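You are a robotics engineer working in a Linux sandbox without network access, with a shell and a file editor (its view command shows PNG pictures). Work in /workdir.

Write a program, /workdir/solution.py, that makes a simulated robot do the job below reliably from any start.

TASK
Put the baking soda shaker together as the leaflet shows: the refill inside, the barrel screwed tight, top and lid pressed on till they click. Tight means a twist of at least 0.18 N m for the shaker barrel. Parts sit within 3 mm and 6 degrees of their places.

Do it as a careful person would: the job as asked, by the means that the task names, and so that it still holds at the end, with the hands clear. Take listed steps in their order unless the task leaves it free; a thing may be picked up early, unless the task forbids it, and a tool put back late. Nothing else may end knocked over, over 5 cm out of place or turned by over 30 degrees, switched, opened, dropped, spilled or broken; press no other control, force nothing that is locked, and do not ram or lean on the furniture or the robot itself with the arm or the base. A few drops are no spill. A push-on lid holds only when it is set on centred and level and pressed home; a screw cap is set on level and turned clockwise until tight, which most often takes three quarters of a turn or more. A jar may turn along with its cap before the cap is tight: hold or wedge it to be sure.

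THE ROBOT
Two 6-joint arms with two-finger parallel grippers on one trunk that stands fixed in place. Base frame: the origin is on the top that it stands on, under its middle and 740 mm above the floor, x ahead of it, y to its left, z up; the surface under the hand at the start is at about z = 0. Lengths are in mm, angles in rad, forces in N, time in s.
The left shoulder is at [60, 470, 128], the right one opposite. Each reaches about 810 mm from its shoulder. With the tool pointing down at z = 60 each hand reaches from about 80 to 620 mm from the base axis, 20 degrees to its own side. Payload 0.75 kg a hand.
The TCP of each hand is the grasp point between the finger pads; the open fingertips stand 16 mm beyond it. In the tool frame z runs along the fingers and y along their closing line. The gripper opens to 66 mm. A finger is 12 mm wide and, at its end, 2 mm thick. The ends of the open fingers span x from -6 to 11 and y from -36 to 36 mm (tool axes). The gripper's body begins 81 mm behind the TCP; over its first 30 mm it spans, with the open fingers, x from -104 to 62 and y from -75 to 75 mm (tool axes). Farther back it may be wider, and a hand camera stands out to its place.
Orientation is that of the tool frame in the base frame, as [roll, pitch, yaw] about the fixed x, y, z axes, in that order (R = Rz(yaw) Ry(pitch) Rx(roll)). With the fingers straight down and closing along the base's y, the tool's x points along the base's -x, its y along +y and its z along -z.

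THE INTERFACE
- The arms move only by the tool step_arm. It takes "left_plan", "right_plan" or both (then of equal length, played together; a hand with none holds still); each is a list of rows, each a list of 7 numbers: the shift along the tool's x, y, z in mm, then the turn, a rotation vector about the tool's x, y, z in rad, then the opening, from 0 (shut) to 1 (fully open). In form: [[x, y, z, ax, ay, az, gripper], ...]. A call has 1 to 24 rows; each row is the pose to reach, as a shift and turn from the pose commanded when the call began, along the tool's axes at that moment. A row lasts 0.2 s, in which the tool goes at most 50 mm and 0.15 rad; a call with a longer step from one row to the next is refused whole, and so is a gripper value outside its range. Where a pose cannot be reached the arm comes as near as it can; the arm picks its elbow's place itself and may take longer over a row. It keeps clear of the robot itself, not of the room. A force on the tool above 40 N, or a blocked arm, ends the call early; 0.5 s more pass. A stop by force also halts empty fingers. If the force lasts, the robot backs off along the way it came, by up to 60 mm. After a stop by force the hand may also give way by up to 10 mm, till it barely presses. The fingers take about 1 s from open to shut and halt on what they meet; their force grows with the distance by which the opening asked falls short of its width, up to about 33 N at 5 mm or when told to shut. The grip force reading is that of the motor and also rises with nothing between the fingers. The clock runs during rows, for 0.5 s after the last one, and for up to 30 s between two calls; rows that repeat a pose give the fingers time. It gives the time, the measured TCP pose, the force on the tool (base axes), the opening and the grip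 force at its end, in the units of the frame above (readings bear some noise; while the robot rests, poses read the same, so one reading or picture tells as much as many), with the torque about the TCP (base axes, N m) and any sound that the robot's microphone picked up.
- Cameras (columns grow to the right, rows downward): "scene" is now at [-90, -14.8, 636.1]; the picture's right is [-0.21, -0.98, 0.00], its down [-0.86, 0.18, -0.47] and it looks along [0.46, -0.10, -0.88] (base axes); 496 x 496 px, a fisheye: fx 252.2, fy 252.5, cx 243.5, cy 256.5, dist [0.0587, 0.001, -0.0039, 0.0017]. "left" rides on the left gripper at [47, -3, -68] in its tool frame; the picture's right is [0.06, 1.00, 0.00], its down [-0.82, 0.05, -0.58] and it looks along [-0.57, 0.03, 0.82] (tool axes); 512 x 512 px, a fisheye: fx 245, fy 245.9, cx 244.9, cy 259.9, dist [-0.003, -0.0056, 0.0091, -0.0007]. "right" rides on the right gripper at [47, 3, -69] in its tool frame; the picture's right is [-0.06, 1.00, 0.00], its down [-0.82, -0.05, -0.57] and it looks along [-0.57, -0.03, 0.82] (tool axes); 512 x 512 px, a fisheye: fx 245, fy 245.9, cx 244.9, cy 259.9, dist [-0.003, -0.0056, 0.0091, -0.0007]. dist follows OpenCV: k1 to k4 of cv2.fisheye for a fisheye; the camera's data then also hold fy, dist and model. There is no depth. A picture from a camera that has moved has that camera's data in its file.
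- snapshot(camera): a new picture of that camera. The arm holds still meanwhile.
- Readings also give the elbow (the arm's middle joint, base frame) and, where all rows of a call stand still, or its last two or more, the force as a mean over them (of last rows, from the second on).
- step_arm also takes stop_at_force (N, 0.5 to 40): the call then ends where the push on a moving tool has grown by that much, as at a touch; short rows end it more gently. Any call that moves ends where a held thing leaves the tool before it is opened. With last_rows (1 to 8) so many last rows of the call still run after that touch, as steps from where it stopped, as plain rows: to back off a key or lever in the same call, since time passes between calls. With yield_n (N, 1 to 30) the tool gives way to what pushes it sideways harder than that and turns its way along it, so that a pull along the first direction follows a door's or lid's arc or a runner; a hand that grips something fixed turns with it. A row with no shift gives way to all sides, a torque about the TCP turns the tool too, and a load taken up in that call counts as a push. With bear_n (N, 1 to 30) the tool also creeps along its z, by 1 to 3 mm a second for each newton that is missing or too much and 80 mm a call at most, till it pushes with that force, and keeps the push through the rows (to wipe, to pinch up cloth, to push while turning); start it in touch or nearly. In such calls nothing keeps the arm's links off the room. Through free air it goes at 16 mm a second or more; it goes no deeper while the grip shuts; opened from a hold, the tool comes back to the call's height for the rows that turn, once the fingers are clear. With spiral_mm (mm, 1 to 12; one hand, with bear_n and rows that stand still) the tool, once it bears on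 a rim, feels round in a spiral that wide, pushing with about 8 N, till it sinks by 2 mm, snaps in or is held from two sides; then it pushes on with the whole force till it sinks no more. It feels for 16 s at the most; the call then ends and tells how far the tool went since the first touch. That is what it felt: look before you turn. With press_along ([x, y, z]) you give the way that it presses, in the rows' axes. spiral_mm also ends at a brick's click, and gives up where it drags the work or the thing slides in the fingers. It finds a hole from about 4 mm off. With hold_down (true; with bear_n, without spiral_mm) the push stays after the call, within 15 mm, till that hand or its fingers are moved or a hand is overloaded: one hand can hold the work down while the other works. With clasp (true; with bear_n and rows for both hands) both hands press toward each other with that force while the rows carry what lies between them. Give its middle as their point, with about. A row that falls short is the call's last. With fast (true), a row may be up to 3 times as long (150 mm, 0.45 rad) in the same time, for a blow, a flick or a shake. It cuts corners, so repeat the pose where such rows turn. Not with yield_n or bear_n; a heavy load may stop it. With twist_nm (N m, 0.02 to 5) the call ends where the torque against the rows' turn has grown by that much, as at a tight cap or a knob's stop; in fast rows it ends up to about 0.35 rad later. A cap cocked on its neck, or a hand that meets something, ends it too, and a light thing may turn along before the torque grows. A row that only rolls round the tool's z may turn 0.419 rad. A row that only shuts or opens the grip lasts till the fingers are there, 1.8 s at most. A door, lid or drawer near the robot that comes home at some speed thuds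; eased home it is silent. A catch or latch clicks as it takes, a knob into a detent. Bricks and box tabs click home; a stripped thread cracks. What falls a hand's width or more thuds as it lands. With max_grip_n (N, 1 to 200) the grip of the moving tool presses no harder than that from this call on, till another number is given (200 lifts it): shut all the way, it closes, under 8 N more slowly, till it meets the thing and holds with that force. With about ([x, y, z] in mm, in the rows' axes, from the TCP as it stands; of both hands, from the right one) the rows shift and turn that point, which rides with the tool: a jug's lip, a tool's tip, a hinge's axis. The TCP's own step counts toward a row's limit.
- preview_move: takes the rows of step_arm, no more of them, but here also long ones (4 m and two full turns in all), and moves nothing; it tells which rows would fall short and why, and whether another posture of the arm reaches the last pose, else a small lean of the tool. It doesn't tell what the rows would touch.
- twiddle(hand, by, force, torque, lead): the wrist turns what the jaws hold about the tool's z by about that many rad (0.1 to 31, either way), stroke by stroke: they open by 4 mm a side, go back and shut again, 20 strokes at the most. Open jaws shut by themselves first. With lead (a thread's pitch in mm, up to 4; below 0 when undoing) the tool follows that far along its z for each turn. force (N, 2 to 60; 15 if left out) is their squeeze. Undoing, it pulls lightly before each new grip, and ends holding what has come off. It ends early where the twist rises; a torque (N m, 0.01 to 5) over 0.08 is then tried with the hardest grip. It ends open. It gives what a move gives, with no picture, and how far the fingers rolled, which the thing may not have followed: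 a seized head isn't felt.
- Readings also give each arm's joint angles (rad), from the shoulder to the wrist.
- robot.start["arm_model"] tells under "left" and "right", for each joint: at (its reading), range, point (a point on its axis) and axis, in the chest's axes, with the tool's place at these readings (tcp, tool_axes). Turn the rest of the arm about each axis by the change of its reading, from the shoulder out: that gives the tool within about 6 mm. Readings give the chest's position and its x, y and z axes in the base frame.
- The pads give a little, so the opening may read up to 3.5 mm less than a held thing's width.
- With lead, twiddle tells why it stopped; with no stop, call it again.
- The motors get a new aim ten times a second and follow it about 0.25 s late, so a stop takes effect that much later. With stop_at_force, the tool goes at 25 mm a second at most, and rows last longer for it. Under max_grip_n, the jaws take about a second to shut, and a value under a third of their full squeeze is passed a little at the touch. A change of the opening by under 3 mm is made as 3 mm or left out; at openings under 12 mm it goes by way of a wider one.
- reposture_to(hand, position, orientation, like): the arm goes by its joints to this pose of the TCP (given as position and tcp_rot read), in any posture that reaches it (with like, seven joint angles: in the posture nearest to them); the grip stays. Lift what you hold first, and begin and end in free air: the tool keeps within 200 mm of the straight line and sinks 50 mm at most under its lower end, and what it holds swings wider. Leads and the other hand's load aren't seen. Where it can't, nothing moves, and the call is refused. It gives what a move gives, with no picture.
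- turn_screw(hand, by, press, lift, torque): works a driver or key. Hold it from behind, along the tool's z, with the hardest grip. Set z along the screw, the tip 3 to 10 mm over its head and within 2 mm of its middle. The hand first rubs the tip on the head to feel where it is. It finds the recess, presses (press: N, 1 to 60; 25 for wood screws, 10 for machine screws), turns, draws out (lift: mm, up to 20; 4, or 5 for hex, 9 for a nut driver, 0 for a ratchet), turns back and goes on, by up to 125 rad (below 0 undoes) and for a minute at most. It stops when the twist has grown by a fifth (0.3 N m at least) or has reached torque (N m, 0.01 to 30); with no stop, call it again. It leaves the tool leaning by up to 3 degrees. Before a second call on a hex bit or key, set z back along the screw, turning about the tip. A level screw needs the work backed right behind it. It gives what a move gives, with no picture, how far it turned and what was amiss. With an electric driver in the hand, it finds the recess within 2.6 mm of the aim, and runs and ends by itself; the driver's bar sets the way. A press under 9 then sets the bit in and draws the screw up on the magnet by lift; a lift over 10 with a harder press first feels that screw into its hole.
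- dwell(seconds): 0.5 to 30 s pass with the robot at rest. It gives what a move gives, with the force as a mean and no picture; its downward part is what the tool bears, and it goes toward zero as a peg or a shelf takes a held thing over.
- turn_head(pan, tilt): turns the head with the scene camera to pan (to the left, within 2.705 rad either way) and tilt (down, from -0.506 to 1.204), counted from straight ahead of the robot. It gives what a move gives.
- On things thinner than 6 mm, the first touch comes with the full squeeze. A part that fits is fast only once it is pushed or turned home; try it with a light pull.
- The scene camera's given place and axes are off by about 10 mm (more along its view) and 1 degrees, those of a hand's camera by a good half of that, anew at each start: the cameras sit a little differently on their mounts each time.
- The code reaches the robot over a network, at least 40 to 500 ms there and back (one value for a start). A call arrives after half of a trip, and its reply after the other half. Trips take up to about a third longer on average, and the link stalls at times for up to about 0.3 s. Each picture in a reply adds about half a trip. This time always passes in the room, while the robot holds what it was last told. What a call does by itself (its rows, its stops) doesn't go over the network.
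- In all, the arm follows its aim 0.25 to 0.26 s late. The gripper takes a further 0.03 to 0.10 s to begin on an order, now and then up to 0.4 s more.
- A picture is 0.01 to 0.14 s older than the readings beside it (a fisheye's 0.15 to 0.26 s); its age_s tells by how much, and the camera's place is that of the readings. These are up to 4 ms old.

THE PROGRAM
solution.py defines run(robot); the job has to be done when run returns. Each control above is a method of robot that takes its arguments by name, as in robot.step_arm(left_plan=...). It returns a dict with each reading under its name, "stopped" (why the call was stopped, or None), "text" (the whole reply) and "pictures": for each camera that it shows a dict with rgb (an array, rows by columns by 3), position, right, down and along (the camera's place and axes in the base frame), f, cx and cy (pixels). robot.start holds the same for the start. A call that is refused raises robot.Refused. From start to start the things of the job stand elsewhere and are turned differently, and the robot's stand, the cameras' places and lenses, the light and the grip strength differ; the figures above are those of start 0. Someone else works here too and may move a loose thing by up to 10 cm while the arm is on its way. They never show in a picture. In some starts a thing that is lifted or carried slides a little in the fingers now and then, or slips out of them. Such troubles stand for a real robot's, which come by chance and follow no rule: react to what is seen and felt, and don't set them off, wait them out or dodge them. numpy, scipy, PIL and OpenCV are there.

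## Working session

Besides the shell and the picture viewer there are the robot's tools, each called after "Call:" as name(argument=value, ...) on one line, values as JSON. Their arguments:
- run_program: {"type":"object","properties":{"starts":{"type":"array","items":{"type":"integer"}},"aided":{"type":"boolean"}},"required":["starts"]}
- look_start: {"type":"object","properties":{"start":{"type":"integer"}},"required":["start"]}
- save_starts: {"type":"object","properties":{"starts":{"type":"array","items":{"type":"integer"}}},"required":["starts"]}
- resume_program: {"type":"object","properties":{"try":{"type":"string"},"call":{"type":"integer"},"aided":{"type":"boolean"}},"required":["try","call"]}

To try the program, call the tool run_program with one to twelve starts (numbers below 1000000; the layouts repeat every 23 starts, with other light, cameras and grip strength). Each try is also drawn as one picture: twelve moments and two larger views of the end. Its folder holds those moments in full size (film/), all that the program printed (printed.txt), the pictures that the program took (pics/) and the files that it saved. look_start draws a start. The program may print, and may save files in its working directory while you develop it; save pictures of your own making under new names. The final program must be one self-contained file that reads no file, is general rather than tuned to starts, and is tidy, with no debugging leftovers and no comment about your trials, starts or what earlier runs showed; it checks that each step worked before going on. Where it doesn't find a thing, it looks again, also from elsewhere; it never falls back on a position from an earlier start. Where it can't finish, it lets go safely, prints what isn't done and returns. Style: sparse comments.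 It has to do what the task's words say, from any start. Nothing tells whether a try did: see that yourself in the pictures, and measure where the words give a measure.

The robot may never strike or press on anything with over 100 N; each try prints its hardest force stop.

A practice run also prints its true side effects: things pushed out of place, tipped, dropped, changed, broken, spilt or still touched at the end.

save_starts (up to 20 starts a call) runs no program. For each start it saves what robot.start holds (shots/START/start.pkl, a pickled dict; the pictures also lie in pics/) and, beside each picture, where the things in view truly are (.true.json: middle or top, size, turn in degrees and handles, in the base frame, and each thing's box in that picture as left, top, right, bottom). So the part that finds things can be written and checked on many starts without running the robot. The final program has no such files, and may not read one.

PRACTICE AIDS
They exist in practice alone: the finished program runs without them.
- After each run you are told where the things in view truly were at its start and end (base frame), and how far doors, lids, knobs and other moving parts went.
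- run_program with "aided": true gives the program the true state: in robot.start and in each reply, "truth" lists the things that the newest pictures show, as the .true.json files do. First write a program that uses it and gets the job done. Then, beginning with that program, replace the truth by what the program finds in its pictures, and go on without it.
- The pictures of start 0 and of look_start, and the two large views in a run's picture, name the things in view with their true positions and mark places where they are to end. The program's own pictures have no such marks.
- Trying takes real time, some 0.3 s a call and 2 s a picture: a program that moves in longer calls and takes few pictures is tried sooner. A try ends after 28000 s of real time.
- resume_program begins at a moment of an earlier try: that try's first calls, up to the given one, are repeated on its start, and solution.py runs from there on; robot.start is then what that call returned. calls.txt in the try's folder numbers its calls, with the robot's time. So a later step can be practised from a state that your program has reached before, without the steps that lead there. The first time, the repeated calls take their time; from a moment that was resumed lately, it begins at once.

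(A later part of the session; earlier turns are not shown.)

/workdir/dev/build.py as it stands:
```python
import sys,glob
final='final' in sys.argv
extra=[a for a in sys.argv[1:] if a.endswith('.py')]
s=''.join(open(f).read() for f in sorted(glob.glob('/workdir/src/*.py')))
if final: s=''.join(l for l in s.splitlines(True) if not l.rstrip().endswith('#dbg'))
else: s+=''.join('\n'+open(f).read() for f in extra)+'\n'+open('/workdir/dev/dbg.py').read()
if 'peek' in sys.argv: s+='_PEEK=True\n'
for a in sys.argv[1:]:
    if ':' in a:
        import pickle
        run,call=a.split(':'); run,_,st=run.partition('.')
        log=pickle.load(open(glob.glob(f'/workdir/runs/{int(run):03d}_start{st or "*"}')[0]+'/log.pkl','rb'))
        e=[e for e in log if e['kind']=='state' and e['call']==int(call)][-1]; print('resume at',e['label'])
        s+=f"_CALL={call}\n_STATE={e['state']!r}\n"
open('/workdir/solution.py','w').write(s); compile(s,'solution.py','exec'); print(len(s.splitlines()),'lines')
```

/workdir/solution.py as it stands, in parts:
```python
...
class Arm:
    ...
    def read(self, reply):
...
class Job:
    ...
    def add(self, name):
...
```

View /tmp/a.png

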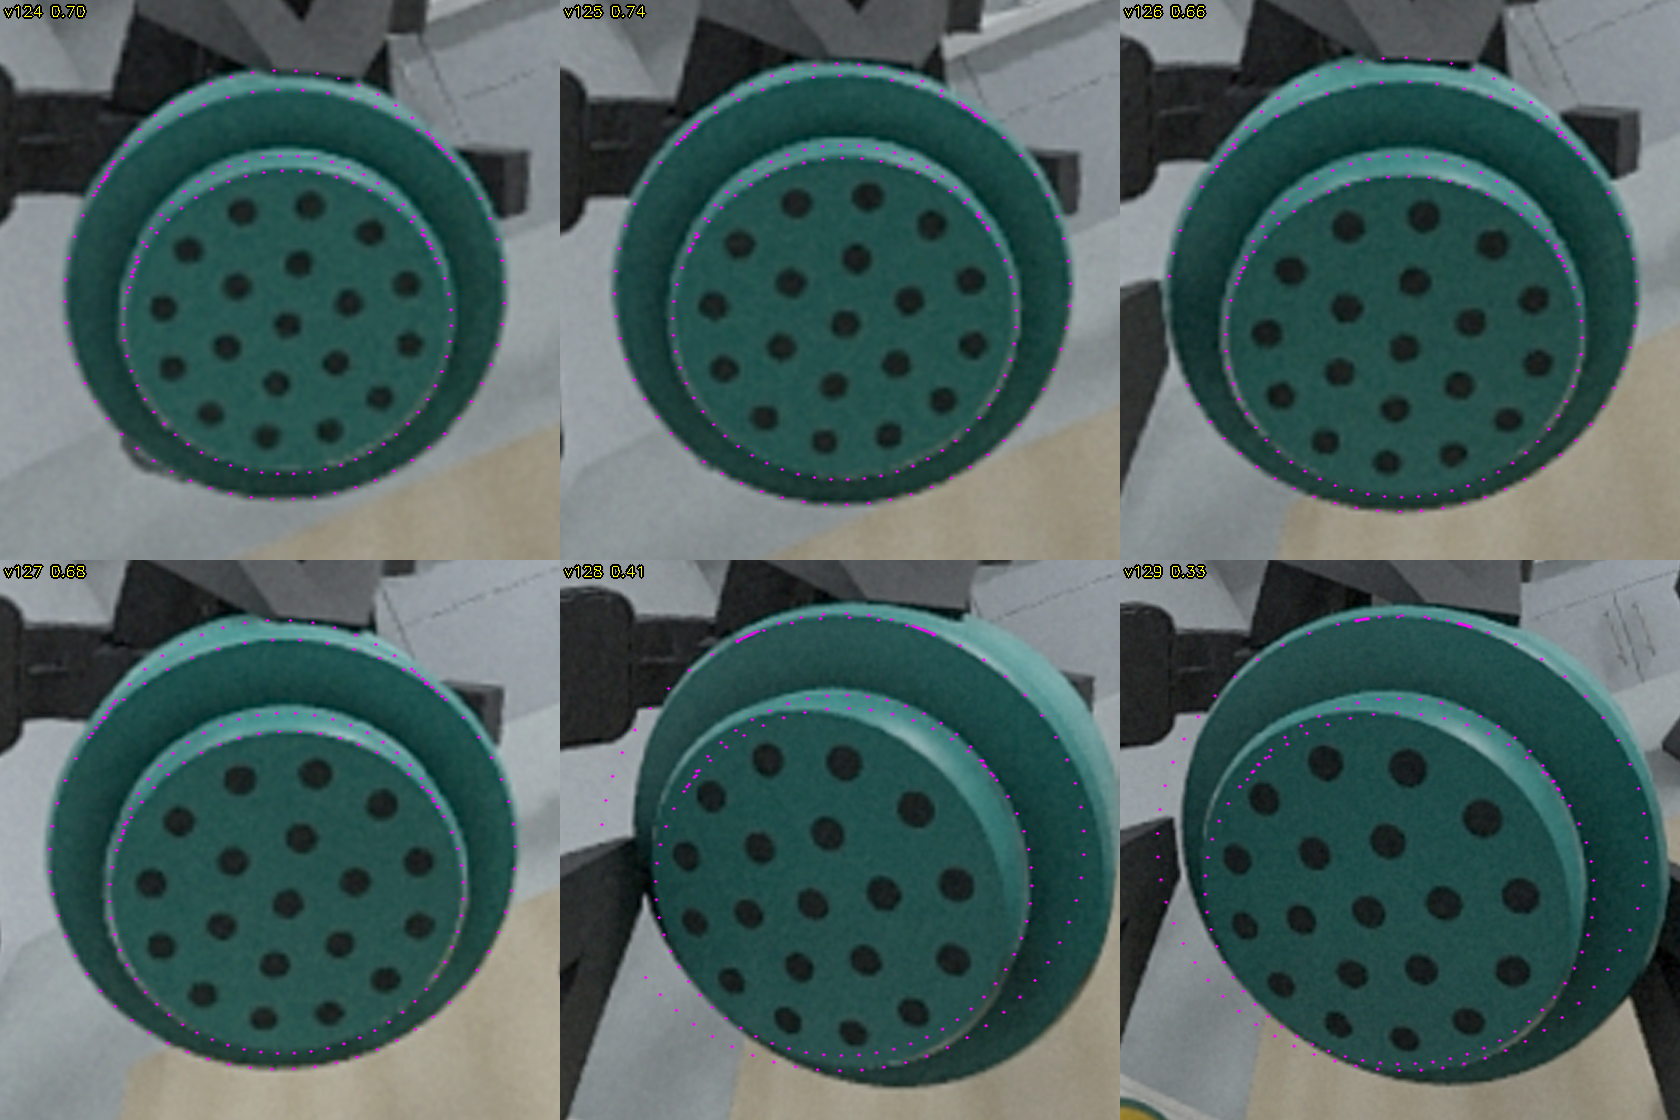

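```bash
cd /workdir && python3 dev/build.py final && cp solution.py /tmp/solution_final54.py && awk 'length>120{print FILENAME": "FNR": "length}' solution.py; grep -n "SAY\|TRACE\|CHECK\|PEEK\|TRUE(\|REL(\|dbg\|truth\|open(\|pickle\|RESUME" solution.py; python3 -m pyflakes solution.py 2>&1 | head; python3 - <<'E'
import ast,re
s=open('/workdir/solution.py').read(); t=ast.parse(s)
names=set()
for n in ast.walk(t):
    if isinstance(n,(ast.FunctionDef,ast.ClassDef)): names.add(n.name)
    if isinstance(n,ast.Assign):
        for x in n.targets:
            for y in ast.walk(x):
                if isinstance(y,ast.Name): names.add(y.id)
                if isinstance(y,ast.Attribute): names.add(y.attr)
for n in sorted(names):
    if len(re.findall(r'\b'+n+r'\b',s))<2: print('unused',n)
E
grep -c "#" solution.py; grep -n "#" solution.py | cut -c1-160; wc solution.py
```

```text
1738 lines
python3.13: No module named pyflakes
14
493:# The mix of log red, green and blue that marks a part, and by how much it has to exceed that of the grey fingers.
548:# Edges of one finger in the tool frame, with y counted from the half opening: far edge, tip, outer edge.
557:# Likely errors of an arm's readings: six joint offsets, shift and tilt of the tool, shift of the base.
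788:# Log colour to brightness, red over green, green over blue.
790:# Mean and spread of these and of the grain: for the parts against the table, and for the bare top in light and shade.
945:# Side play of the parts in the shaker, and for each the parts that it has to pass, with the height of its foot there.
950:# Where a hand looks at the cup from: its roll, its shifts back and aside, and the gap under its fingertips.
999:    # The other hand has more room if the camera is not on the side of the free end.
1041:    # Getting about
1116:    # Finding the parts
1168:    # Picking up and putting down
1236:        # The fingers widen toward the hand, so their opening tells how deep they are in the seal.
1376:    # The place for the shaker
1433:    # Building it
 1738 10908 86384 solution.py
```

Call:
run_program(starts=[116,117,118,119,120,121,122,123,124,125,126,127])

```text
start 116: the program ran to its end; ended at 655 s after 472 calls; force stops 0; side effects: none; picture: runs/054_start116/film.png
truly, at the start (base frame, mm): shaker cup middle [321.0, -17.0, 38.0], turned 39.0 degrees; baking soda refill middle [215.0, -13.0, 50.0], turned 127.0 degrees; shaker seal middle [332.0, 158.0, 13.0], turned -112.0 degrees; grip band middle [267.0, -166.0, 23.0], turned 76.0 degrees; lump sieve middle [322.0, -361.0, 17.0], turned 162.0 degrees; shaker barrel middle [147.0, 170.0, 35.0], turned -142.0 degrees; sprinkler top middle [19.0, -189.0, 16.0], turned -14.0 degrees; shaker lid middle [107.0, -14.0, 6.0], turned -90.0 degrees; shaker board middle [370.0, -70.0, 5.0], turned -90.0 degrees; shaker leaflet middle [677.0, -70.0, 133.0], turned -90.0 degrees
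truly, at the end (base frame, mm): shaker cup middle [242.0, 2.0, 38.0], turned 39.0 degrees; shaker seal middle [242.0, 2.0, 53.0], turned -40.0 degrees; grip band middle [242.0, 2.0, 84.0], turned 4.0 degrees; shaker barrel middle [242.0, 2.0, 86.0], turned -122.0 degrees; sprinkler top middle [242.0, 2.0, 119.0], turned -144.0 degrees; shaker lid middle [242.0, 2.0, 133.0], turned 66.0 degrees

start 117: the program ran to its end; ended at 746 s after 440 calls; force stops 0; side effects: none; picture: runs/054_start117/film.png
truly, at the start (base frame, mm): shaker cup middle [146.0, 59.0, 35.0], turned -55.0 degrees; baking soda refill middle [210.0, 314.0, 50.0], turned -78.0 degrees; shaker seal middle [197.0, 150.0, 13.0], turned 106.0 degrees; grip band middle [268.0, 39.0, 23.0], turned -75.0 degrees; lump sieve middle [160.0, -163.0, 15.0], turned -95.0 degrees; shaker barrel middle [302.0, 147.0, 38.0], turned 10.0 degrees; sprinkler top middle [248.0, -339.0, 25.0], turned 61.0 degrees; shaker lid middle [306.0, -118.0, 15.0], turned 23.0 degrees; shaker board middle [370.0, 30.0, 5.0], turned -90.0 degrees; shaker leaflet middle [678.0, -4.0, 133.0], turned -90.0 degrees
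truly, at the end (base frame, mm): shaker cup middle [211.0, -7.0, 38.0], turned -144.0 degrees; baking soda refill middle [211.0, -8.0, 55.0], turned -14.0 degrees; shaker seal middle [211.0, -6.0, 53.0], turned -167.0 degrees; grip band middle [210.0, -7.0, 84.0], turned 15.0 degrees; lump sieve middle [211.0, -7.0, 115.0], turned -128.0 degrees; shaker barrel middle [211.0, -7.0, 86.0], turned 74.0 degrees; sprinkler top middle [211.0, -7.0, 119.0], turned -4.0 degrees; shaker lid middle [211.0, -7.0, 133.0], turned -65.0 degrees

start 118: the program ran to its end; ended at 566 s after 408 calls; force stops 0; side effects: none; picture: runs/054_start118/film.png
truly, at the start (base frame, mm): shaker cup middle [167.0, 25.0, 38.0], turned 63.0 degrees; baking soda refill middle [201.0, 297.0, 50.0], turned -173.0 degrees; shaker seal middle [289.0, 154.0, 13.0], turned -13.0 degrees; grip band middle [312.0, -413.0, 22.0], turned -92.0 degrees; lump sieve middle [299.0, -84.0, 17.0], turned -2.0 degrees; shaker barrel middle [192.0, 148.0, 38.0], turned -34.0 degrees; sprinkler top middle [203.0, -320.0, 25.0], turned -117.0 degrees; shaker lid middle [269.0, -229.0, 15.0], turned -14.0 degrees; shaker board middle [354.0, -6.0, 5.0], turned -89.0 degrees; shaker leaflet middle [680.0, -82.0, 133.0], turned -90.0 degrees
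truly, at the end (base frame, mm): shaker cup middle [214.0, 13.0, 38.0], turned -70.0 degrees; baking soda refill middle [214.0, 12.0, 55.0], turned 132.0 degrees; shaker seal middle [214.0, 13.0, 53.0], turned -73.0 degrees; grip band middle [214.0, 14.0, 84.0], turned -33.0 degrees; lump sieve middle [214.0, 13.0, 115.0], turned -80.0 degrees; shaker barrel middle [214.0, 13.0, 86.0], turned -78.0 degrees; sprinkler top middle [214.0, 13.0, 119.0], turned 166.0 degrees; shaker lid middle [214.0, 13.0, 133.0], turned -93.0 degrees

start 119: the program ran to its end; ended at 595 s after 412 calls; force stops 0; side effects: none; picture: runs/054_start119/film.png
truly, at the start (base frame, mm): shaker cup middle [303.0, 27.0, 38.0], turned 103.0 degrees; baking soda refill middle [169.0, 335.0, 50.0], turned -80.0 degrees; shaker seal middle [310.0, 398.0, 13.0], turned -132.0 degrees; grip band middle [286.0, -215.0, 23.0], turned -22.0 degrees; lump sieve middle [185.0, -293.0, 17.0], turned -16.0 degrees; shaker barrel middle [66.0, 146.0, 29.0], turned 170.0 degrees; sprinkler top middle [309.0, -126.0, 25.0], turned -76.0 degrees; shaker lid middle [158.0, -206.0, 15.0], turned 34.0 degrees; shaker board middle [362.0, 37.0, 5.0], turned -91.0 degrees; shaker leaflet middle [680.0, 29.0, 133.0], turned -91.0 degrees
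truly, at the end (base frame, mm): shaker cup middle [204.0, 10.0, 38.0], turned 76.0 degrees; baking soda refill middle [205.0, 10.0, 55.0], turned -35.0 degrees; shaker seal middle [204.0, 10.0, 53.0], turned -97.0 degrees; grip band middle [204.0, 9.0, 84.0], turned -87.0 degrees; lump sieve middle [204.0, 9.0, 115.0], turned -99.0 degrees; shaker barrel middle [204.0, 10.0, 86.0], turned -119.0 degrees; sprinkler top middle [204.0, 10.0, 119.0], turned -159.0 degrees; shaker lid middle [204.0, 10.0, 133.0], turned 5.0 degrees

start 120: the program ran to its end; ended at 740 s after 476 calls; force stops 0; side effects: none; picture: runs/054_start120/film.png
truly, at the start (base frame, mm): shaker cup middle [305.0, 149.0, 38.0], turned -113.0 degrees; baking soda refill middle [102.0, 130.0, 21.0], turned -93.0 degrees; shaker seal middle [248.0, 264.0, 13.0], turned 31.0 degrees; grip band middle [207.0, 44.0, 23.0], turned -158.0 degrees; lump sieve middle [145.0, -95.0, 12.0], turned -132.0 degrees; shaker barrel middle [331.0, 491.0, 38.0], turned 69.0 degrees; sprinkler top middle [303.0, -279.0, 23.0], turned -60.0 degrees; shaker lid middle [193.0, -180.0, 15.0], turned -147.0 degrees; shaker board middle [370.0, 130.0, 5.0], turned -90.0 degrees; shaker leaflet middle [683.0, 159.0, 133.0], turned -90.0 degrees
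truly, at the end (base frame, mm): shaker cup middle [250.0, 6.0, 38.0], turned 169.0 degrees; baking soda refill middle [250.0, 6.0, 55.0], turned -67.0 degrees; shaker seal middle [251.0, 6.0, 53.0], turned 49.0 degrees; grip band middle [250.0, 5.0, 84.0], turned -44.0 degrees; shaker barrel middle [250.0, 6.0, 86.0], turned 27.0 degrees; sprinkler top middle [250.0, 6.0, 119.0], turned 21.0 degrees; shaker lid middle [250.0, 6.0, 133.0], turned 110.0 degrees; shaker board middle [370.0, 130.0, 5.0], turned -90.0 degrees

start 121: the program ran to its end; ended at 653 s after 464 calls; force stops 0; side effects: none; picture: runs/054_start121/film.png
truly, at the start (base frame, mm): shaker cup middle [317.0, 341.0, 38.0], turned 94.0 degrees; baking soda refill middle [270.0, 241.0, 50.0], turned -147.0 degrees; shaker seal middle [191.0, 348.0, 13.0], turned -105.0 degrees; grip band middle [217.0, 12.0, 23.0], turned 4.0 degrees; lump sieve middle [293.0, -354.0, 17.0], turned 160.0 degrees; shaker barrel middle [152.0, 254.0, 36.0], turned -176.0 degrees; sprinkler top middle [206.0, -259.0, 25.0], turned -158.0 degrees; shaker lid middle [189.0, -160.0, 15.0], turned -153.0 degrees; shaker board middle [367.0, 42.0, 5.0], turned -90.0 degrees; shaker leaflet middle [677.0, 30.0, 133.0], turned -90.0 degrees
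truly, at the end (base frame, mm): shaker cup middle [213.0, 20.0, 38.0], turned -9.0 degrees; baking soda refill middle [213.0, 20.0, 55.0], turned -81.0 degrees; shaker seal middle [213.0, 21.0, 53.0], turned -39.0 degrees; grip band middle [213.0, 19.0, 84.0], turned 106.0 degrees; lump sieve middle [213.0, 20.0, 115.0], turned 35.0 degrees; shaker barrel middle [213.0, 20.0, 86.0], turned 20.0 degrees; sprinkler top middle [213.0, 20.0, 119.0], turned 115.0 degrees; shaker lid middle [213.0, 20.0, 133.0], turned 108.0 degrees

start 122: the program ran to its end; ended at 664 s after 500 calls; force stops 0; side effects: none; picture: runs/054_start122/film.png
truly, at the start (base frame, mm): shaker cup middle [148.0, -104.0, 35.0], turned -15.0 degrees; baking soda refill middle [290.0, -80.0, 50.0], turned -126.0 degrees; shaker seal middle [231.0, 382.0, 13.0], turned 82.0 degrees; grip band middle [47.0, -100.0, 14.0], turned -116.0 degrees; lump sieve middle [155.0, 20.0, 14.0], turned 121.0 degrees; shaker barrel middle [272.0, 289.0, 38.0], turned 148.0 degrees; sprinkler top middle [284.0, -241.0, 25.0], turned 74.0 degrees; shaker lid middle [258.0, -351.0, 15.0], turned -95.0 degrees; shaker board middle [370.0, 30.0, 5.0], turned -90.0 degrees; shaker leaflet middle [677.0, 30.0, 133.0], turned -90.0 degrees
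truly, at the end (base frame, mm): shaker cup middle [198.0, -9.0, 38.0], turned 32.0 degrees; shaker seal middle [198.0, -8.0, 53.0], turned 126.0 degrees; grip band middle [197.0, -9.0, 84.0], turned -89.0 degrees; lump sieve middle [198.0, -9.0, 115.0], turned 132.0 degrees; shaker barrel middle [198.0, -9.0, 86.0], turned -158.0 degrees; sprinkler top middle [198.0, -9.0, 119.0], turned 2.0 degrees; shaker lid middle [198.0, -9.0, 133.0], turned -155.0 degrees

start 123: the program ran to its end; ended at 547 s after 387 calls; force stops 0; side effects: none; picture: runs/054_start123/film.png
truly, at the start (base frame, mm): shaker cup middle [286.0, -11.0, 38.0], turned 106.0 degrees; baking soda refill middle [236.0, 195.0, 50.0], turned 55.0 degrees; shaker seal middle [238.0, 300.0, 13.0], turned -13.0 degrees; grip band middle [204.0, -402.0, 23.0], turned -145.0 degrees; lump sieve middle [119.0, -165.0, 8.0], turned 8.0 degrees; shaker barrel middle [139.0, 81.0, 34.0], turned 22.0 degrees; sprinkler top middle [319.0, -413.0, 25.0], turned -34.0 degrees; shaker lid middle [161.0, -51.0, 14.0], turned -123.0 degrees; shaker board middle [370.0, -70.0, 5.0], turned -90.0 degrees; shaker leaflet middle [677.0, -70.0, 133.0], turned -90.0 degrees
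truly, at the end (base frame, mm): shaker cup middle [294.0, 9.0, 38.0], turned 76.0 degrees; baking soda refill middle [295.0, 10.0, 55.0], turned 123.0 degrees; shaker seal middle [295.0, 10.0, 53.0], turned 43.0 degrees; grip band middle [294.0, 9.0, 84.0], turned 149.0 degrees; lump sieve middle [294.0, 9.0, 115.0], turned -29.0 degrees; shaker barrel middle [294.0, 9.0, 86.0], turned 26.0 degrees; sprinkler top middle [294.0, 9.0, 119.0], turned -86.0 degrees; shaker lid middle [294.0, 9.0, 133.0], turned -161.0 degrees

start 124: the program ran to its end; ended at 758 s after 475 calls; force stops 0; side effects: none; picture: runs/054_start124/film.png
truly, at the start (base frame, mm): shaker cup middle [171.0, -265.0, 38.0], turned 156.0 degrees; baking soda refill middle [268.0, 97.0, 50.0], turned -27.0 degrees; shaker seal middle [224.0, 321.0, 13.0], turned -122.0 degrees; grip band middle [264.0, 9.0, 23.0], turned 30.0 degrees; lump sieve middle [49.0, -122.0, 8.0], turned -96.0 degrees; shaker barrel middle [106.0, -32.0, 29.0], turned 48.0 degrees; sprinkler top middle [314.0, -101.0, 25.0], turned 127.0 degrees; shaker lid middle [160.0, 58.0, 14.0], turned -11.0 degrees
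truly, at the end (base frame, mm): shaker cup middle [209.0, -2.0, 38.0], turned -143.0 degrees; shaker seal middle [209.0, -1.0, 53.0], turned -56.0 degrees; grip band middle [209.0, -3.0, 84.0], turned -94.0 degrees; shaker barrel middle [209.0, -2.0, 86.0], turned -79.0 degrees; sprinkler top middle [209.0, -2.0, 119.0], turned 40.0 degrees; shaker lid middle [209.0, -2.0, 133.0], turned -70.0 degrees

start 125: the program ran to its end; ended at 546 s after 390 calls; force stops 0; side effects: none; picture: runs/054_start125/film.png
truly, at the start (base frame, mm): shaker cup middle [276.0, -10.0, 38.0], turned -45.0 degrees; baking soda refill middle [168.0, -16.0, 50.0], turned 135.0 degrees; shaker seal middle [312.0, 119.0, 13.0], turned -85.0 degrees; grip band middle [175.0, -325.0, 23.0], turned 161.0 degrees; lump sieve middle [248.0, -146.0, 17.0], turned -109.0 degrees; shaker barrel middle [213.0, 206.0, 38.0], turned -101.0 degrees; sprinkler top middle [155.0, -100.0, 23.0], turned 116.0 degrees; shaker lid middle [317.0, -387.0, 15.0], turned -105.0 degrees; shaker board middle [368.0, -62.0, 5.0], turned -90.0 degrees; shaker leaflet middle [683.0, -85.0, 133.0], turned -91.0 degrees
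truly, at the end (base frame, mm): shaker cup middle [266.0, -7.0, 38.0], turned -51.0 degrees; baking soda refill middle [266.0, -7.0, 55.0], turned -86.0 degrees; shaker seal middle [265.0, -6.0, 53.0], turned -9.0 degrees; grip band middle [266.0, -6.0, 84.0], turned 72.0 degrees; lump sieve middle [266.0, -7.0, 115.0], turned -159.0 degrees; shaker barrel middle [266.0, -7.0, 86.0], turned -14.0 degrees; sprinkler top middle [266.0, -7.0, 119.0], turned 83.0 degrees; shaker lid middle [266.0, -7.0, 133.0], turned -160.0 degrees

start 126: the program ran to its end; ended at 780 s after 437 calls; force stops 0; side effects: none; picture: runs/054_start126/film.png
truly, at the start (base frame, mm): shaker cup middle [120.0, 55.0, 29.0], turned -51.0 degrees; baking soda refill middle [210.0, 279.0, 50.0], turned 94.0 degrees; shaker seal middle [317.0, 63.0, 13.0], turned 27.0 degrees; grip band middle [304.0, -135.0, 23.0], turned 85.0 degrees; lump sieve middle [253.0, -381.0, 17.0], turned 77.0 degrees; shaker barrel middle [275.0, -48.0, 38.0], turned -80.0 degrees; sprinkler top middle [224.0, -277.0, 25.0], turned 133.0 degrees; shaker lid middle [118.0, -170.0, 6.0], turned 156.0 degrees; shaker board middle [370.0, -20.0, 5.0], turned -90.0 degrees
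truly, at the end (base frame, mm): shaker cup middle [201.0, 33.0, 38.0], turned -126.0 degrees; baking soda refill middle [202.0, 33.0, 55.0], turned 180.0 degrees; shaker seal middle [201.0, 34.0, 53.0], turned 118.0 degrees; grip band middle [201.0, 32.0, 84.0], turned 5.0 degrees; lump sieve middle [201.0, 32.0, 115.0], turned 27.0 degrees; shaker barrel middle [201.0, 33.0, 86.0], turned -175.0 degrees; sprinkler top middle [201.0, 33.0, 119.0], turned 51.0 degrees; shaker lid middle [201.0, 33.0, 133.0], turned 126.0 degrees

start 127: the program ran to its end; ended at 786 s after 472 calls; force stops 0; side effects: none; picture: runs/054_start127/film.png
truly, at the start (base frame, mm): shaker cup middle [314.0, 41.0, 38.0], turned 176.0 degrees; baking soda refill middle [96.0, 162.0, 21.0], turned 86.0 degrees; shaker seal middle [326.0, 458.0, 13.0], turned 78.0 degrees; grip band middle [154.0, -15.0, 21.0], turned -137.0 degrees; lump sieve middle [306.0, -46.0, 17.0], turned 32.0 degrees; shaker barrel middle [207.0, 360.0, 38.0], turned 176.0 degrees; sprinkler top middle [283.0, -257.0, 25.0], turned -124.0 degrees; shaker lid middle [169.0, -108.0, 15.0], turned -140.0 degrees; shaker board middle [370.0, 80.0, 5.0], turned -90.0 degrees; shaker leaflet middle [677.0, 80.0, 133.0], turned -90.0 degrees
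truly, at the end (base frame, mm): shaker cup middle [292.0, 1.0, 38.0], turned 155.0 degrees; baking soda refill middle [291.0, 1.0, 55.0], turned 20.0 degrees; shaker seal middle [292.0, 2.0, 53.0], turned 106.0 degrees; grip band middle [292.0, 1.0, 84.0], turned -176.0 degrees; lump sieve middle [292.0, 2.0, 115.0], turned -66.0 degrees; shaker barrel middle [292.0, 1.0, 86.0], turned -130.0 degrees; sprinkler top middle [292.0, 1.0, 119.0], turned 152.0 degrees; shaker lid middle [292.0, 1.0, 133.0], turned -4.0 degrees
```

```bash
cd /workdir; for d in runs/054_start*; do echo "== $d: $(cat $d/printed.txt | head -3) | snaps $(grep -c 'snap' $d/calls.txt)"; done; ls runs/054_start116; head -20 runs/054_start116/calls.txt | cut -c1-200
```

```text
== runs/054_start116:  | snaps 127
== runs/054_start117:  | snaps 117
== runs/054_start118:  | snaps 109
== runs/054_start119:  | snaps 114
== runs/054_start120:  | snaps 129
== runs/054_start121:  | snaps 128
== runs/054_start122:  | snaps 135
== runs/054_start123:  | snaps 107
== runs/054_start124:  | snaps 122
== runs/054_start125:  | snaps 104
== runs/054_start126:  | snaps 116
== runs/054_start127:  | snaps 127
calls.txt
film
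film.png
pics
printed.txt
solution.py
1 2.7 s reposture_to
2 2.9 s snapshot
3 4.7 s reposture_to
4 4.8 s snapshot
5 5.9 s reposture_to
6 7.2 s turn_head
7 7.4 s snapshot
8 11.9 s reposture_to
9 15.2 s step_arm
10 16.0 s step_arm
11 16.2 s snapshot
12 17.7 s step_arm
13 18.7 s step_arm
14 18.8 s snapshot
15 20.0 s step_arm
16 20.2 s snapshot
17 22.2 s step_arm
18 22.3 s snapshot
19 23.5 s step_arm
20 24.4 s step_arm
```

View /workdir/runs/054_start124/film.png

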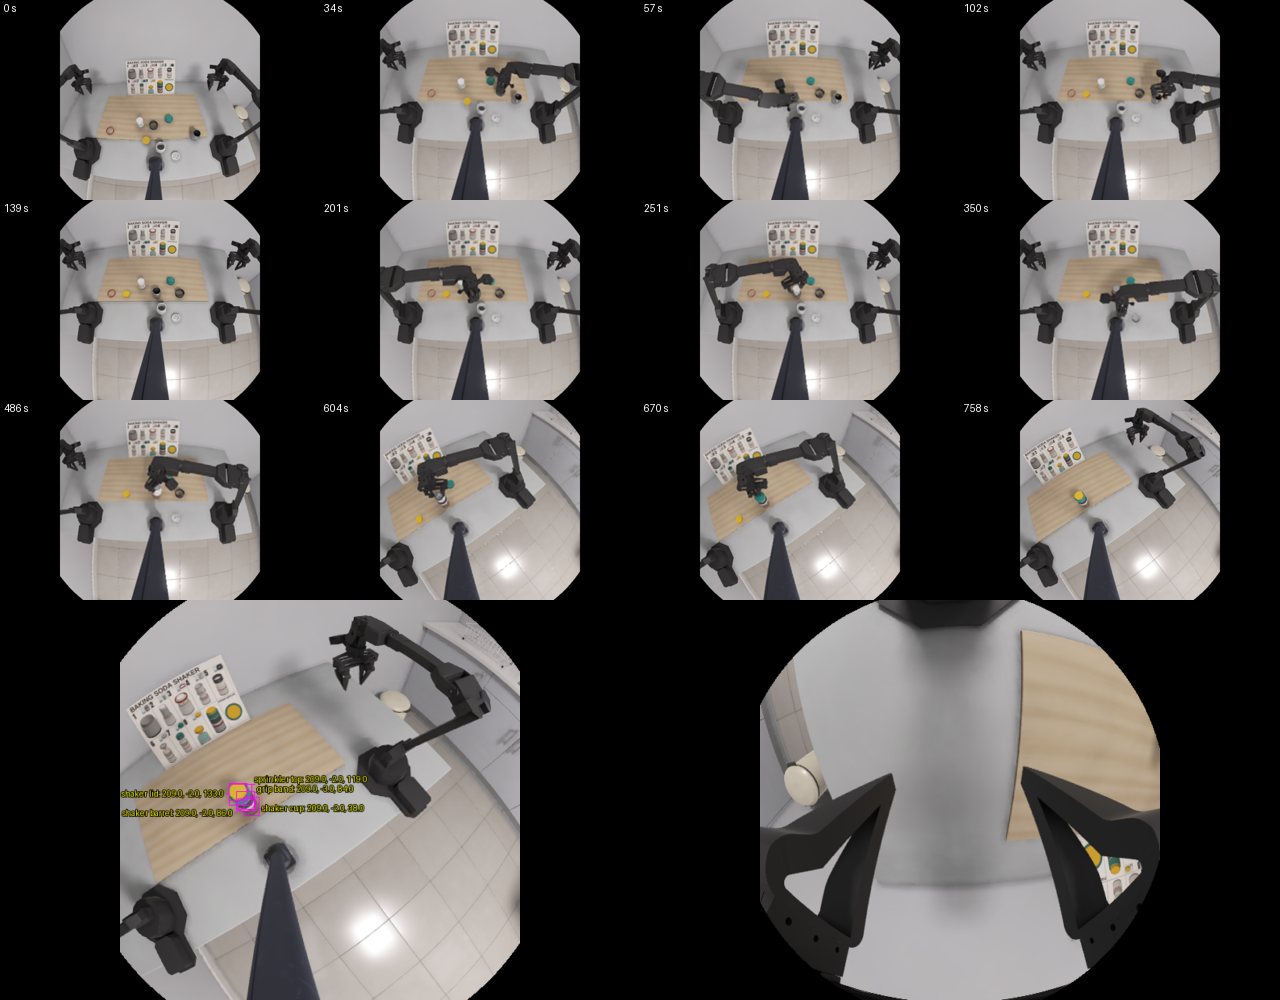

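```bash
cd /workdir; for d in runs/054_start*; do echo "== $d: $(grep turn_head $d/calls.txt | awk '{printf "%s(%ss) ", $1, $2}')"; done; cat dev/pics.py; ls runs/054_start124/pics | head
```

```text
== runs/054_start116: 6(7.2s) 58(71.8s) 
== runs/054_start117: 6(8.5s) 54(86.8s) 
== runs/054_start118: 6(6.8s) 31(37.7s) 
== runs/054_start119: 6(6.9s) 36(46.2s) 260(380.4s) 
== runs/054_start120: 6(7.3s) 61(81.7s) 306(481.8s) 392(608.1s) 
== runs/054_start121: 6(6.6s) 53(61.8s) 89(139.3s) 155(232.0s) 
== runs/054_start122: 6(5.8s) 59(75.0s) 84(112.6s) 114(147.4s) 
== runs/054_start123: 6(7.4s) 33(42.8s) 
== runs/054_start124: 6(6.0s) 88(139.1s) 352(572.2s) 
== runs/054_start125: 6(6.5s) 38(44.4s) 
== runs/054_start126: 6(7.5s) 36(60.7s) 
== runs/054_start127: 6(8.1s) 62(88.6s) 
import sys,glob,cv2,os,numpy as np
run,st=sys.argv[1].split('.'); d=f'/workdir/runs/{int(run):03d}_start{st}/pics'
a,b=int(sys.argv[2]),int(sys.argv[3]); S=int(sys.argv[4]) if len(sys.argv)>4 else 320
fs=[f for f in sorted(glob.glob(d+'/*.png')) if a<=int(os.path.basename(f)[:3])<=b]
ims=[]
for f in fs:
    im=cv2.resize(cv2.imread(f),(S,S),interpolation=cv2.INTER_AREA); im=(255*(im/255.)**0.8).astype(np.uint8); cv2.putText(im,os.path.basename(f)[:-4],(4,16),0,0.55,(0,255,255),2); ims.append(im)
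c=1600//S; r=(len(ims)+c-1)//c; M=np.zeros((r*S,c*S,3),np.uint8)
for i,im in enumerate(ims): M[i//c*S:(i//c+1)*S,i%c*S:(i%c+1)*S]=im
cv2.imwrite(sys.argv[5] if len(sys.argv)>5 else '/tmp/a.png',M); print(len(ims))
000_left.json
000_left.png
000_right.json
000_right.png
000_scene.json
000_scene.png
002_left.json
002_left.png
004_right.json
004_right.png
```

Call:
run_program(starts=[128,129,130,131,132,133,134,135,136,137,138])

```text
start 128: the program ran to its end; ended at 586 s after 412 calls; force stops 0; side effects: none; picture: runs/055_start128/film.png
truly, at the start (base frame, mm): shaker cup middle [137.0, 156.0, 34.0], turned 2.0 degrees; baking soda refill middle [215.0, 370.0, 50.0], turned -179.0 degrees; shaker seal middle [251.0, 240.0, 13.0], turned 112.0 degrees; grip band middle [112.0, 55.0, 14.0], turned 138.0 degrees; lump sieve middle [156.0, -179.0, 14.0], turned 80.0 degrees; shaker barrel middle [150.0, 260.0, 35.0], turned 169.0 degrees; sprinkler top middle [211.0, -293.0, 25.0], turned 142.0 degrees; shaker lid middle [299.0, -3.0, 15.0], turned -142.0 degrees; shaker board middle [370.0, 30.0, 5.0], turned -90.0 degrees; shaker leaflet middle [677.0, 30.0, 133.0], turned -90.0 degrees
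truly, at the end (base frame, mm): shaker cup middle [244.0, -6.0, 38.0], turned 100.0 degrees; baking soda refill middle [244.0, -6.0, 55.0], turned -129.0 degrees; shaker seal middle [244.0, -5.0, 53.0], turned 177.0 degrees; grip band middle [244.0, -7.0, 84.0], turned -4.0 degrees; lump sieve middle [245.0, -6.0, 115.0], turned 42.0 degrees; shaker barrel middle [244.0, -6.0, 86.0], turned 2.0 degrees; sprinkler top middle [244.0, -6.0, 119.0], turned 58.0 degrees; shaker lid middle [244.0, -6.0, 133.0], turned 112.0 degrees

start 129: the program ran to its end; ended at 662 s after 432 calls; force stops 0; side effects: none; picture: runs/055_start129/film.png
truly, at the start (base frame, mm): shaker cup middle [140.0, -233.0, 34.0], turned 19.0 degrees; baking soda refill middle [303.0, 105.0, 50.0], turned 51.0 degrees; shaker seal middle [306.0, 300.0, 13.0], turned 27.0 degrees; grip band middle [275.0, -363.0, 23.0], turned -64.0 degrees; lump sieve middle [190.0, 50.0, 17.0], turned 137.0 degrees; shaker barrel middle [150.0, 143.0, 35.0], turned -4.0 degrees; sprinkler top middle [249.0, -243.0, 25.0], turned -105.0 degrees; shaker lid middle [252.0, -104.0, 15.0], turned -154.0 degrees; shaker board middle [370.0, 30.0, 5.0], turned -90.0 degrees; shaker leaflet middle [680.0, 47.0, 133.0], turned -90.0 degrees
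truly, at the end (base frame, mm): shaker cup middle [210.0, 21.0, 38.0], turned 59.0 degrees; shaker seal middle [210.0, 21.0, 53.0], turned 63.0 degrees; grip band middle [210.0, 20.0, 84.0], turned -120.0 degrees; lump sieve middle [210.0, 21.0, 115.0], turned -84.0 degrees; shaker barrel middle [210.0, 21.0, 86.0], turned 51.0 degrees; sprinkler top middle [210.0, 21.0, 119.0], turned 173.0 degrees; shaker lid middle [210.0, 21.0, 133.0], turned 147.0 degrees

start 130: the program ran to its end; ended at 629 s after 417 calls; force stops 0; side effects: none; picture: runs/055_start130/film.png
truly, at the start (base frame, mm): shaker cup middle [224.0, -26.0, 38.0], turned -8.0 degrees; baking soda refill middle [164.0, 124.0, 50.0], turned 166.0 degrees; shaker seal middle [233.0, 221.0, 13.0], turned 3.0 degrees; grip band middle [129.0, -95.0, 19.0], turned -116.0 degrees; lump sieve middle [289.0, 81.0, 17.0], turned -63.0 degrees; shaker barrel middle [117.0, 48.0, 29.0], turned -89.0 degrees; sprinkler top middle [303.0, -375.0, 25.0], turned 165.0 degrees; shaker lid middle [185.0, -312.0, 15.0], turned -66.0 degrees; shaker board middle [356.0, 8.0, 5.0], turned -91.0 degrees; shaker leaflet middle [677.0, 30.0, 133.0], turned -90.0 degrees
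truly, at the end (base frame, mm): shaker cup middle [227.0, 1.0, 38.0], turned -74.0 degrees; shaker seal middle [227.0, 2.0, 53.0], turned 22.0 degrees; grip band middle [226.0, 1.0, 84.0], turned -147.0 degrees; lump sieve middle [227.0, 2.0, 115.0], turned 23.0 degrees; shaker barrel middle [227.0, 1.0, 86.0], turned -124.0 degrees; sprinkler top middle [227.0, 1.0, 119.0], turned 112.0 degrees; shaker lid middle [227.0, 1.0, 133.0], turned -155.0 degrees

start 131: the program ran to its end; ended at 545 s after 405 calls; force stops 0; side effects: none; picture: runs/055_start131/film.png
truly, at the start (base frame, mm): shaker cup middle [220.0, -106.0, 38.0], turned 123.0 degrees; baking soda refill middle [318.0, -165.0, 50.0], turned 141.0 degrees; shaker seal middle [239.0, 242.0, 13.0], turned -96.0 degrees; grip band middle [230.0, -200.0, 23.0], turned -90.0 degrees; lump sieve middle [20.0, -143.0, 8.0], turned 169.0 degrees; shaker barrel middle [152.0, 153.0, 36.0], turned -51.0 degrees; sprinkler top middle [263.0, -291.0, 25.0], turned 75.0 degrees; shaker lid middle [177.0, 45.0, 15.0], turned 154.0 degrees; shaker board middle [370.0, -70.0, 5.0], turned -90.0 degrees; shaker leaflet middle [677.0, -70.0, 133.0], turned -90.0 degrees
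truly, at the end (base frame, mm): shaker cup middle [290.0, 4.0, 38.0], turned 100.0 degrees; shaker seal middle [291.0, 4.0, 53.0], turned -19.0 degrees; grip band middle [290.0, 4.0, 84.0], turned -176.0 degrees; shaker barrel middle [290.0, 4.0, 86.0], turned -27.0 degrees; sprinkler top middle [290.0, 4.0, 119.0], turned -5.0 degrees; shaker lid middle [290.0, 4.0, 133.0], turned -58.0 degrees

start 132: the program ran to its end; ended at 599 s after 412 calls; force stops 0; side effects: none; picture: runs/055_start132/film.png
truly, at the start (base frame, mm): shaker cup middle [297.0, 128.0, 38.0], turned -170.0 degrees; baking soda refill middle [201.0, 96.0, 50.0], turned 71.0 degrees; shaker seal middle [207.0, 324.0, 13.0], turned 52.0 degrees; grip band middle [218.0, -153.0, 23.0], turned -114.0 degrees; lump sieve middle [40.0, -102.0, 8.0], turned -148.0 degrees; shaker barrel middle [311.0, 405.0, 38.0], turned 20.0 degrees; sprinkler top middle [293.0, -356.0, 25.0], turned 36.0 degrees; shaker lid middle [139.0, -66.0, 12.0], turned -157.0 degrees; shaker board middle [358.0, 10.0, 5.0], turned -90.0 degrees; shaker leaflet middle [677.0, 30.0, 133.0], turned -90.0 degrees
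truly, at the end (base frame, mm): shaker cup middle [260.0, -1.0, 38.0], turned 163.0 degrees; baking soda refill middle [259.0, -1.0, 55.0], turned 163.0 degrees; shaker seal middle [260.0, 1.0, 53.0], turned 117.0 degrees; grip band middle [260.0, -2.0, 84.0], turned 148.0 degrees; lump sieve middle [260.0, 0.0, 115.0], turned 66.0 degrees; shaker barrel middle [260.0, -1.0, 86.0], turned -52.0 degrees; sprinkler top middle [260.0, -1.0, 119.0], turned -27.0 degrees; shaker lid middle [260.0, -1.0, 133.0], turned 167.0 degrees

start 133: the program ran to its end; ended at 623 s after 390 calls; force stops 0; side effects: none; picture: runs/055_start133/film.png
truly, at the start (base frame, mm): shaker cup middle [222.0, 163.0, 38.0], turned 91.0 degrees; baking soda refill middle [168.0, 19.0, 50.0], turned 116.0 degrees; shaker seal middle [313.0, 143.0, 13.0], turned 119.0 degrees; grip band middle [284.0, -58.0, 23.0], turned 113.0 degrees; lump sieve middle [302.0, -148.0, 17.0], turned 133.0 degrees; shaker barrel middle [146.0, 246.0, 36.0], turned -86.0 degrees; sprinkler top middle [304.0, -329.0, 25.0], turned -77.0 degrees; shaker lid middle [53.0, -125.0, 6.0], turned 11.0 degrees; shaker board middle [360.0, 38.0, 5.0], turned -91.0 degrees; shaker leaflet middle [677.0, 30.0, 133.0], turned -90.0 degrees
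truly, at the end (base frame, mm): shaker cup middle [252.0, -1.0, 38.0], turned 21.0 degrees; baking soda refill middle [252.0, 0.0, 55.0], turned 155.0 degrees; shaker seal middle [253.0, 0.0, 53.0], turned 139.0 degrees; grip band middle [252.0, -1.0, 84.0], turned 25.0 degrees; lump sieve middle [252.0, -1.0, 115.0], turned 44.0 degrees; shaker barrel middle [252.0, -1.0, 86.0], turned -123.0 degrees; sprinkler top middle [252.0, -1.0, 119.0], turned -142.0 degrees; shaker lid middle [252.0, -1.0, 133.0], turned -59.0 degrees

start 134: the program ran to its end; ended at 590 s after 436 calls; force stops 0; side effects: none; picture: runs/055_start134/film.png
truly, at the start (base frame, mm): shaker cup middle [254.0, 125.0, 38.0], turned 15.0 degrees; baking soda refill middle [256.0, 251.0, 50.0], turned 135.0 degrees; shaker seal middle [306.0, 396.0, 13.0], turned -92.0 degrees; grip band middle [280.0, 0.0, 23.0], turned -22.0 degrees; lump sieve middle [197.0, -228.0, 17.0], turned 31.0 degrees; shaker barrel middle [218.0, 374.0, 38.0], turned -32.0 degrees; sprinkler top middle [298.0, -173.0, 25.0], turned 11.0 degrees; shaker lid middle [109.0, 76.0, 6.0], turned -167.0 degrees; shaker board middle [357.0, 84.0, 5.0], turned -92.0 degrees; shaker leaflet middle [677.0, 80.0, 133.0], turned -90.0 degrees
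truly, at the end (base frame, mm): shaker cup middle [222.0, -5.0, 38.0], turned 5.0 degrees; shaker seal middle [221.0, -4.0, 53.0], turned 75.0 degrees; grip band middle [222.0, -6.0, 84.0], turned -119.0 degrees; shaker barrel middle [222.0, -5.0, 86.0], turned 17.0 degrees; sprinkler top middle [222.0, -5.0, 119.0], turned -69.0 degrees; shaker lid middle [222.0, -5.0, 133.0], turned -165.0 degrees

start 135: the program ran to its end; ended at 667 s after 444 calls; force stops 0; side effects: none; picture: runs/055_start135/film.png
truly, at the start (base frame, mm): shaker cup middle [172.0, 140.0, 38.0], turned 76.0 degrees; baking soda refill middle [89.0, 265.0, 21.0], turned 85.0 degrees; shaker seal middle [311.0, 191.0, 13.0], turned 84.0 degrees; grip band middle [250.0, 27.0, 23.0], turned -111.0 degrees; lump sieve middle [309.0, -159.0, 17.0], turned -78.0 degrees; shaker barrel middle [254.0, 344.0, 38.0], turned -141.0 degrees; sprinkler top middle [285.0, -310.0, 25.0], turned 76.0 degrees; shaker lid middle [158.0, 55.0, 13.0], turned 174.0 degrees; shaker board middle [370.0, 30.0, 5.0], turned -90.0 degrees; shaker leaflet middle [677.0, 30.0, 133.0], turned -90.0 degrees
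truly, at the end (base frame, mm): shaker cup middle [291.0, 2.0, 38.0], turned -11.0 degrees; shaker seal middle [292.0, 3.0, 53.0], turned 147.0 degrees; grip band middle [290.0, 2.0, 84.0], turned -10.0 degrees; shaker barrel middle [291.0, 2.0, 86.0], turned -80.0 degrees; sprinkler top middle [291.0, 2.0, 119.0], turned 1.0 degrees; shaker lid middle [291.0, 2.0, 133.0], turned -151.0 degrees

start 136: the program ran to its end; ended at 589 s after 411 calls; force stops 0; side effects: none; picture: runs/055_start136/film.png
truly, at the start (base frame, mm): shaker cup middle [153.0, 47.0, 36.0], turned 31.0 degrees; baking soda refill middle [289.0, 354.0, 50.0], turned -165.0 degrees; shaker seal middle [103.0, 169.0, 4.0], turned 29.0 degrees; grip band middle [212.0, -82.0, 23.0], turned -179.0 degrees; lump sieve middle [309.0, 151.0, 17.0], turned -129.0 degrees; shaker barrel middle [257.0, 263.0, 38.0], turned 25.0 degrees; sprinkler top middle [178.0, -212.0, 25.0], turned -10.0 degrees; shaker lid middle [319.0, -199.0, 15.0], turned 97.0 degrees; shaker board middle [370.0, 30.0, 5.0], turned -90.0 degrees; shaker leaflet middle [677.0, 30.0, 133.0], turned -90.0 degrees
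truly, at the end (base frame, mm): shaker cup middle [208.0, -3.0, 38.0], turned -62.0 degrees; shaker seal middle [208.0, -2.0, 53.0], turned 129.0 degrees; grip band middle [207.0, -3.0, 84.0], turned 78.0 degrees; lump sieve middle [208.0, -3.0, 115.0], turned -49.0 degrees; shaker barrel middle [208.0, -3.0, 86.0], turned 84.0 degrees; sprinkler top middle [208.0, -3.0, 119.0], turned -108.0 degrees; shaker lid middle [208.0, -3.0, 133.0], turned 24.0 degrees

start 137: the program ran to its end; ended at 558 s after 428 calls; force stops 0; side effects: none; picture: runs/055_start137/film.png
truly, at the start (base frame, mm): shaker cup middle [310.0, -209.0, 38.0], turned -104.0 degrees; baking soda refill middle [15.0, 157.0, 41.0], turned 10.0 degrees; shaker seal middle [269.0, 186.0, 13.0], turned 155.0 degrees; grip band middle [199.0, -343.0, 23.0], turned 96.0 degrees; lump sieve middle [310.0, -110.0, 17.0], turned -161.0 degrees; shaker barrel middle [296.0, 25.0, 38.0], turned -14.0 degrees; sprinkler top middle [145.0, -186.0, 21.0], turned 24.0 degrees; shaker lid middle [147.0, 2.0, 11.0], turned -160.0 degrees; shaker board middle [370.0, -20.0, 5.0], turned -90.0 degrees; shaker leaflet middle [677.0, -20.0, 133.0], turned -90.0 degrees
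truly, at the end (base frame, mm): shaker cup middle [215.0, -2.0, 38.0], turned -101.0 degrees; baking soda refill middle [214.0, -2.0, 55.0], turned -168.0 degrees; shaker seal middle [215.0, -2.0, 53.0], turned -135.0 degrees; grip band middle [215.0, -4.0, 84.0], turned 24.0 degrees; lump sieve middle [215.0, -3.0, 115.0], turned 114.0 degrees; shaker barrel middle [215.0, -2.0, 86.0], turned 24.0 degrees; sprinkler top middle [215.0, -2.0, 119.0], turned -13.0 degrees; shaker lid middle [215.0, -2.0, 133.0], turned -180.0 degrees

start 138: the program ran to its end; ended at 706 s after 441 calls; force stops 0; side effects: none; picture: runs/055_start138/film.png
truly, at the start (base frame, mm): shaker cup middle [171.0, 228.0, 38.0], turned 101.0 degrees; baking soda refill middle [218.0, -161.0, 50.0], turned 105.0 degrees; shaker seal middle [297.0, 363.0, 13.0], turned 167.0 degrees; grip band middle [147.0, -49.0, 20.0], turned 49.0 degrees; lump sieve middle [314.0, 83.0, 17.0], turned 38.0 degrees; shaker barrel middle [130.0, 107.0, 29.0], turned -39.0 degrees; sprinkler top middle [225.0, -271.0, 25.0], turned 156.0 degrees; shaker lid middle [142.0, -140.0, 11.0], turned -18.0 degrees
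truly, at the end (base frame, mm): shaker cup middle [210.0, 8.0, 38.0], turned 50.0 degrees; shaker seal middle [210.0, 9.0, 53.0], turned -162.0 degrees; grip band middle [210.0, 8.0, 84.0], turned 14.0 degrees; lump sieve middle [210.0, 8.0, 115.0], turned 123.0 degrees; shaker barrel middle [210.0, 8.0, 86.0], turned -38.0 degrees; sprinkler top middle [210.0, 8.0, 119.0], turned 72.0 degrees; shaker lid middle [210.0, 8.0, 133.0], turned 134.0 degrees
```

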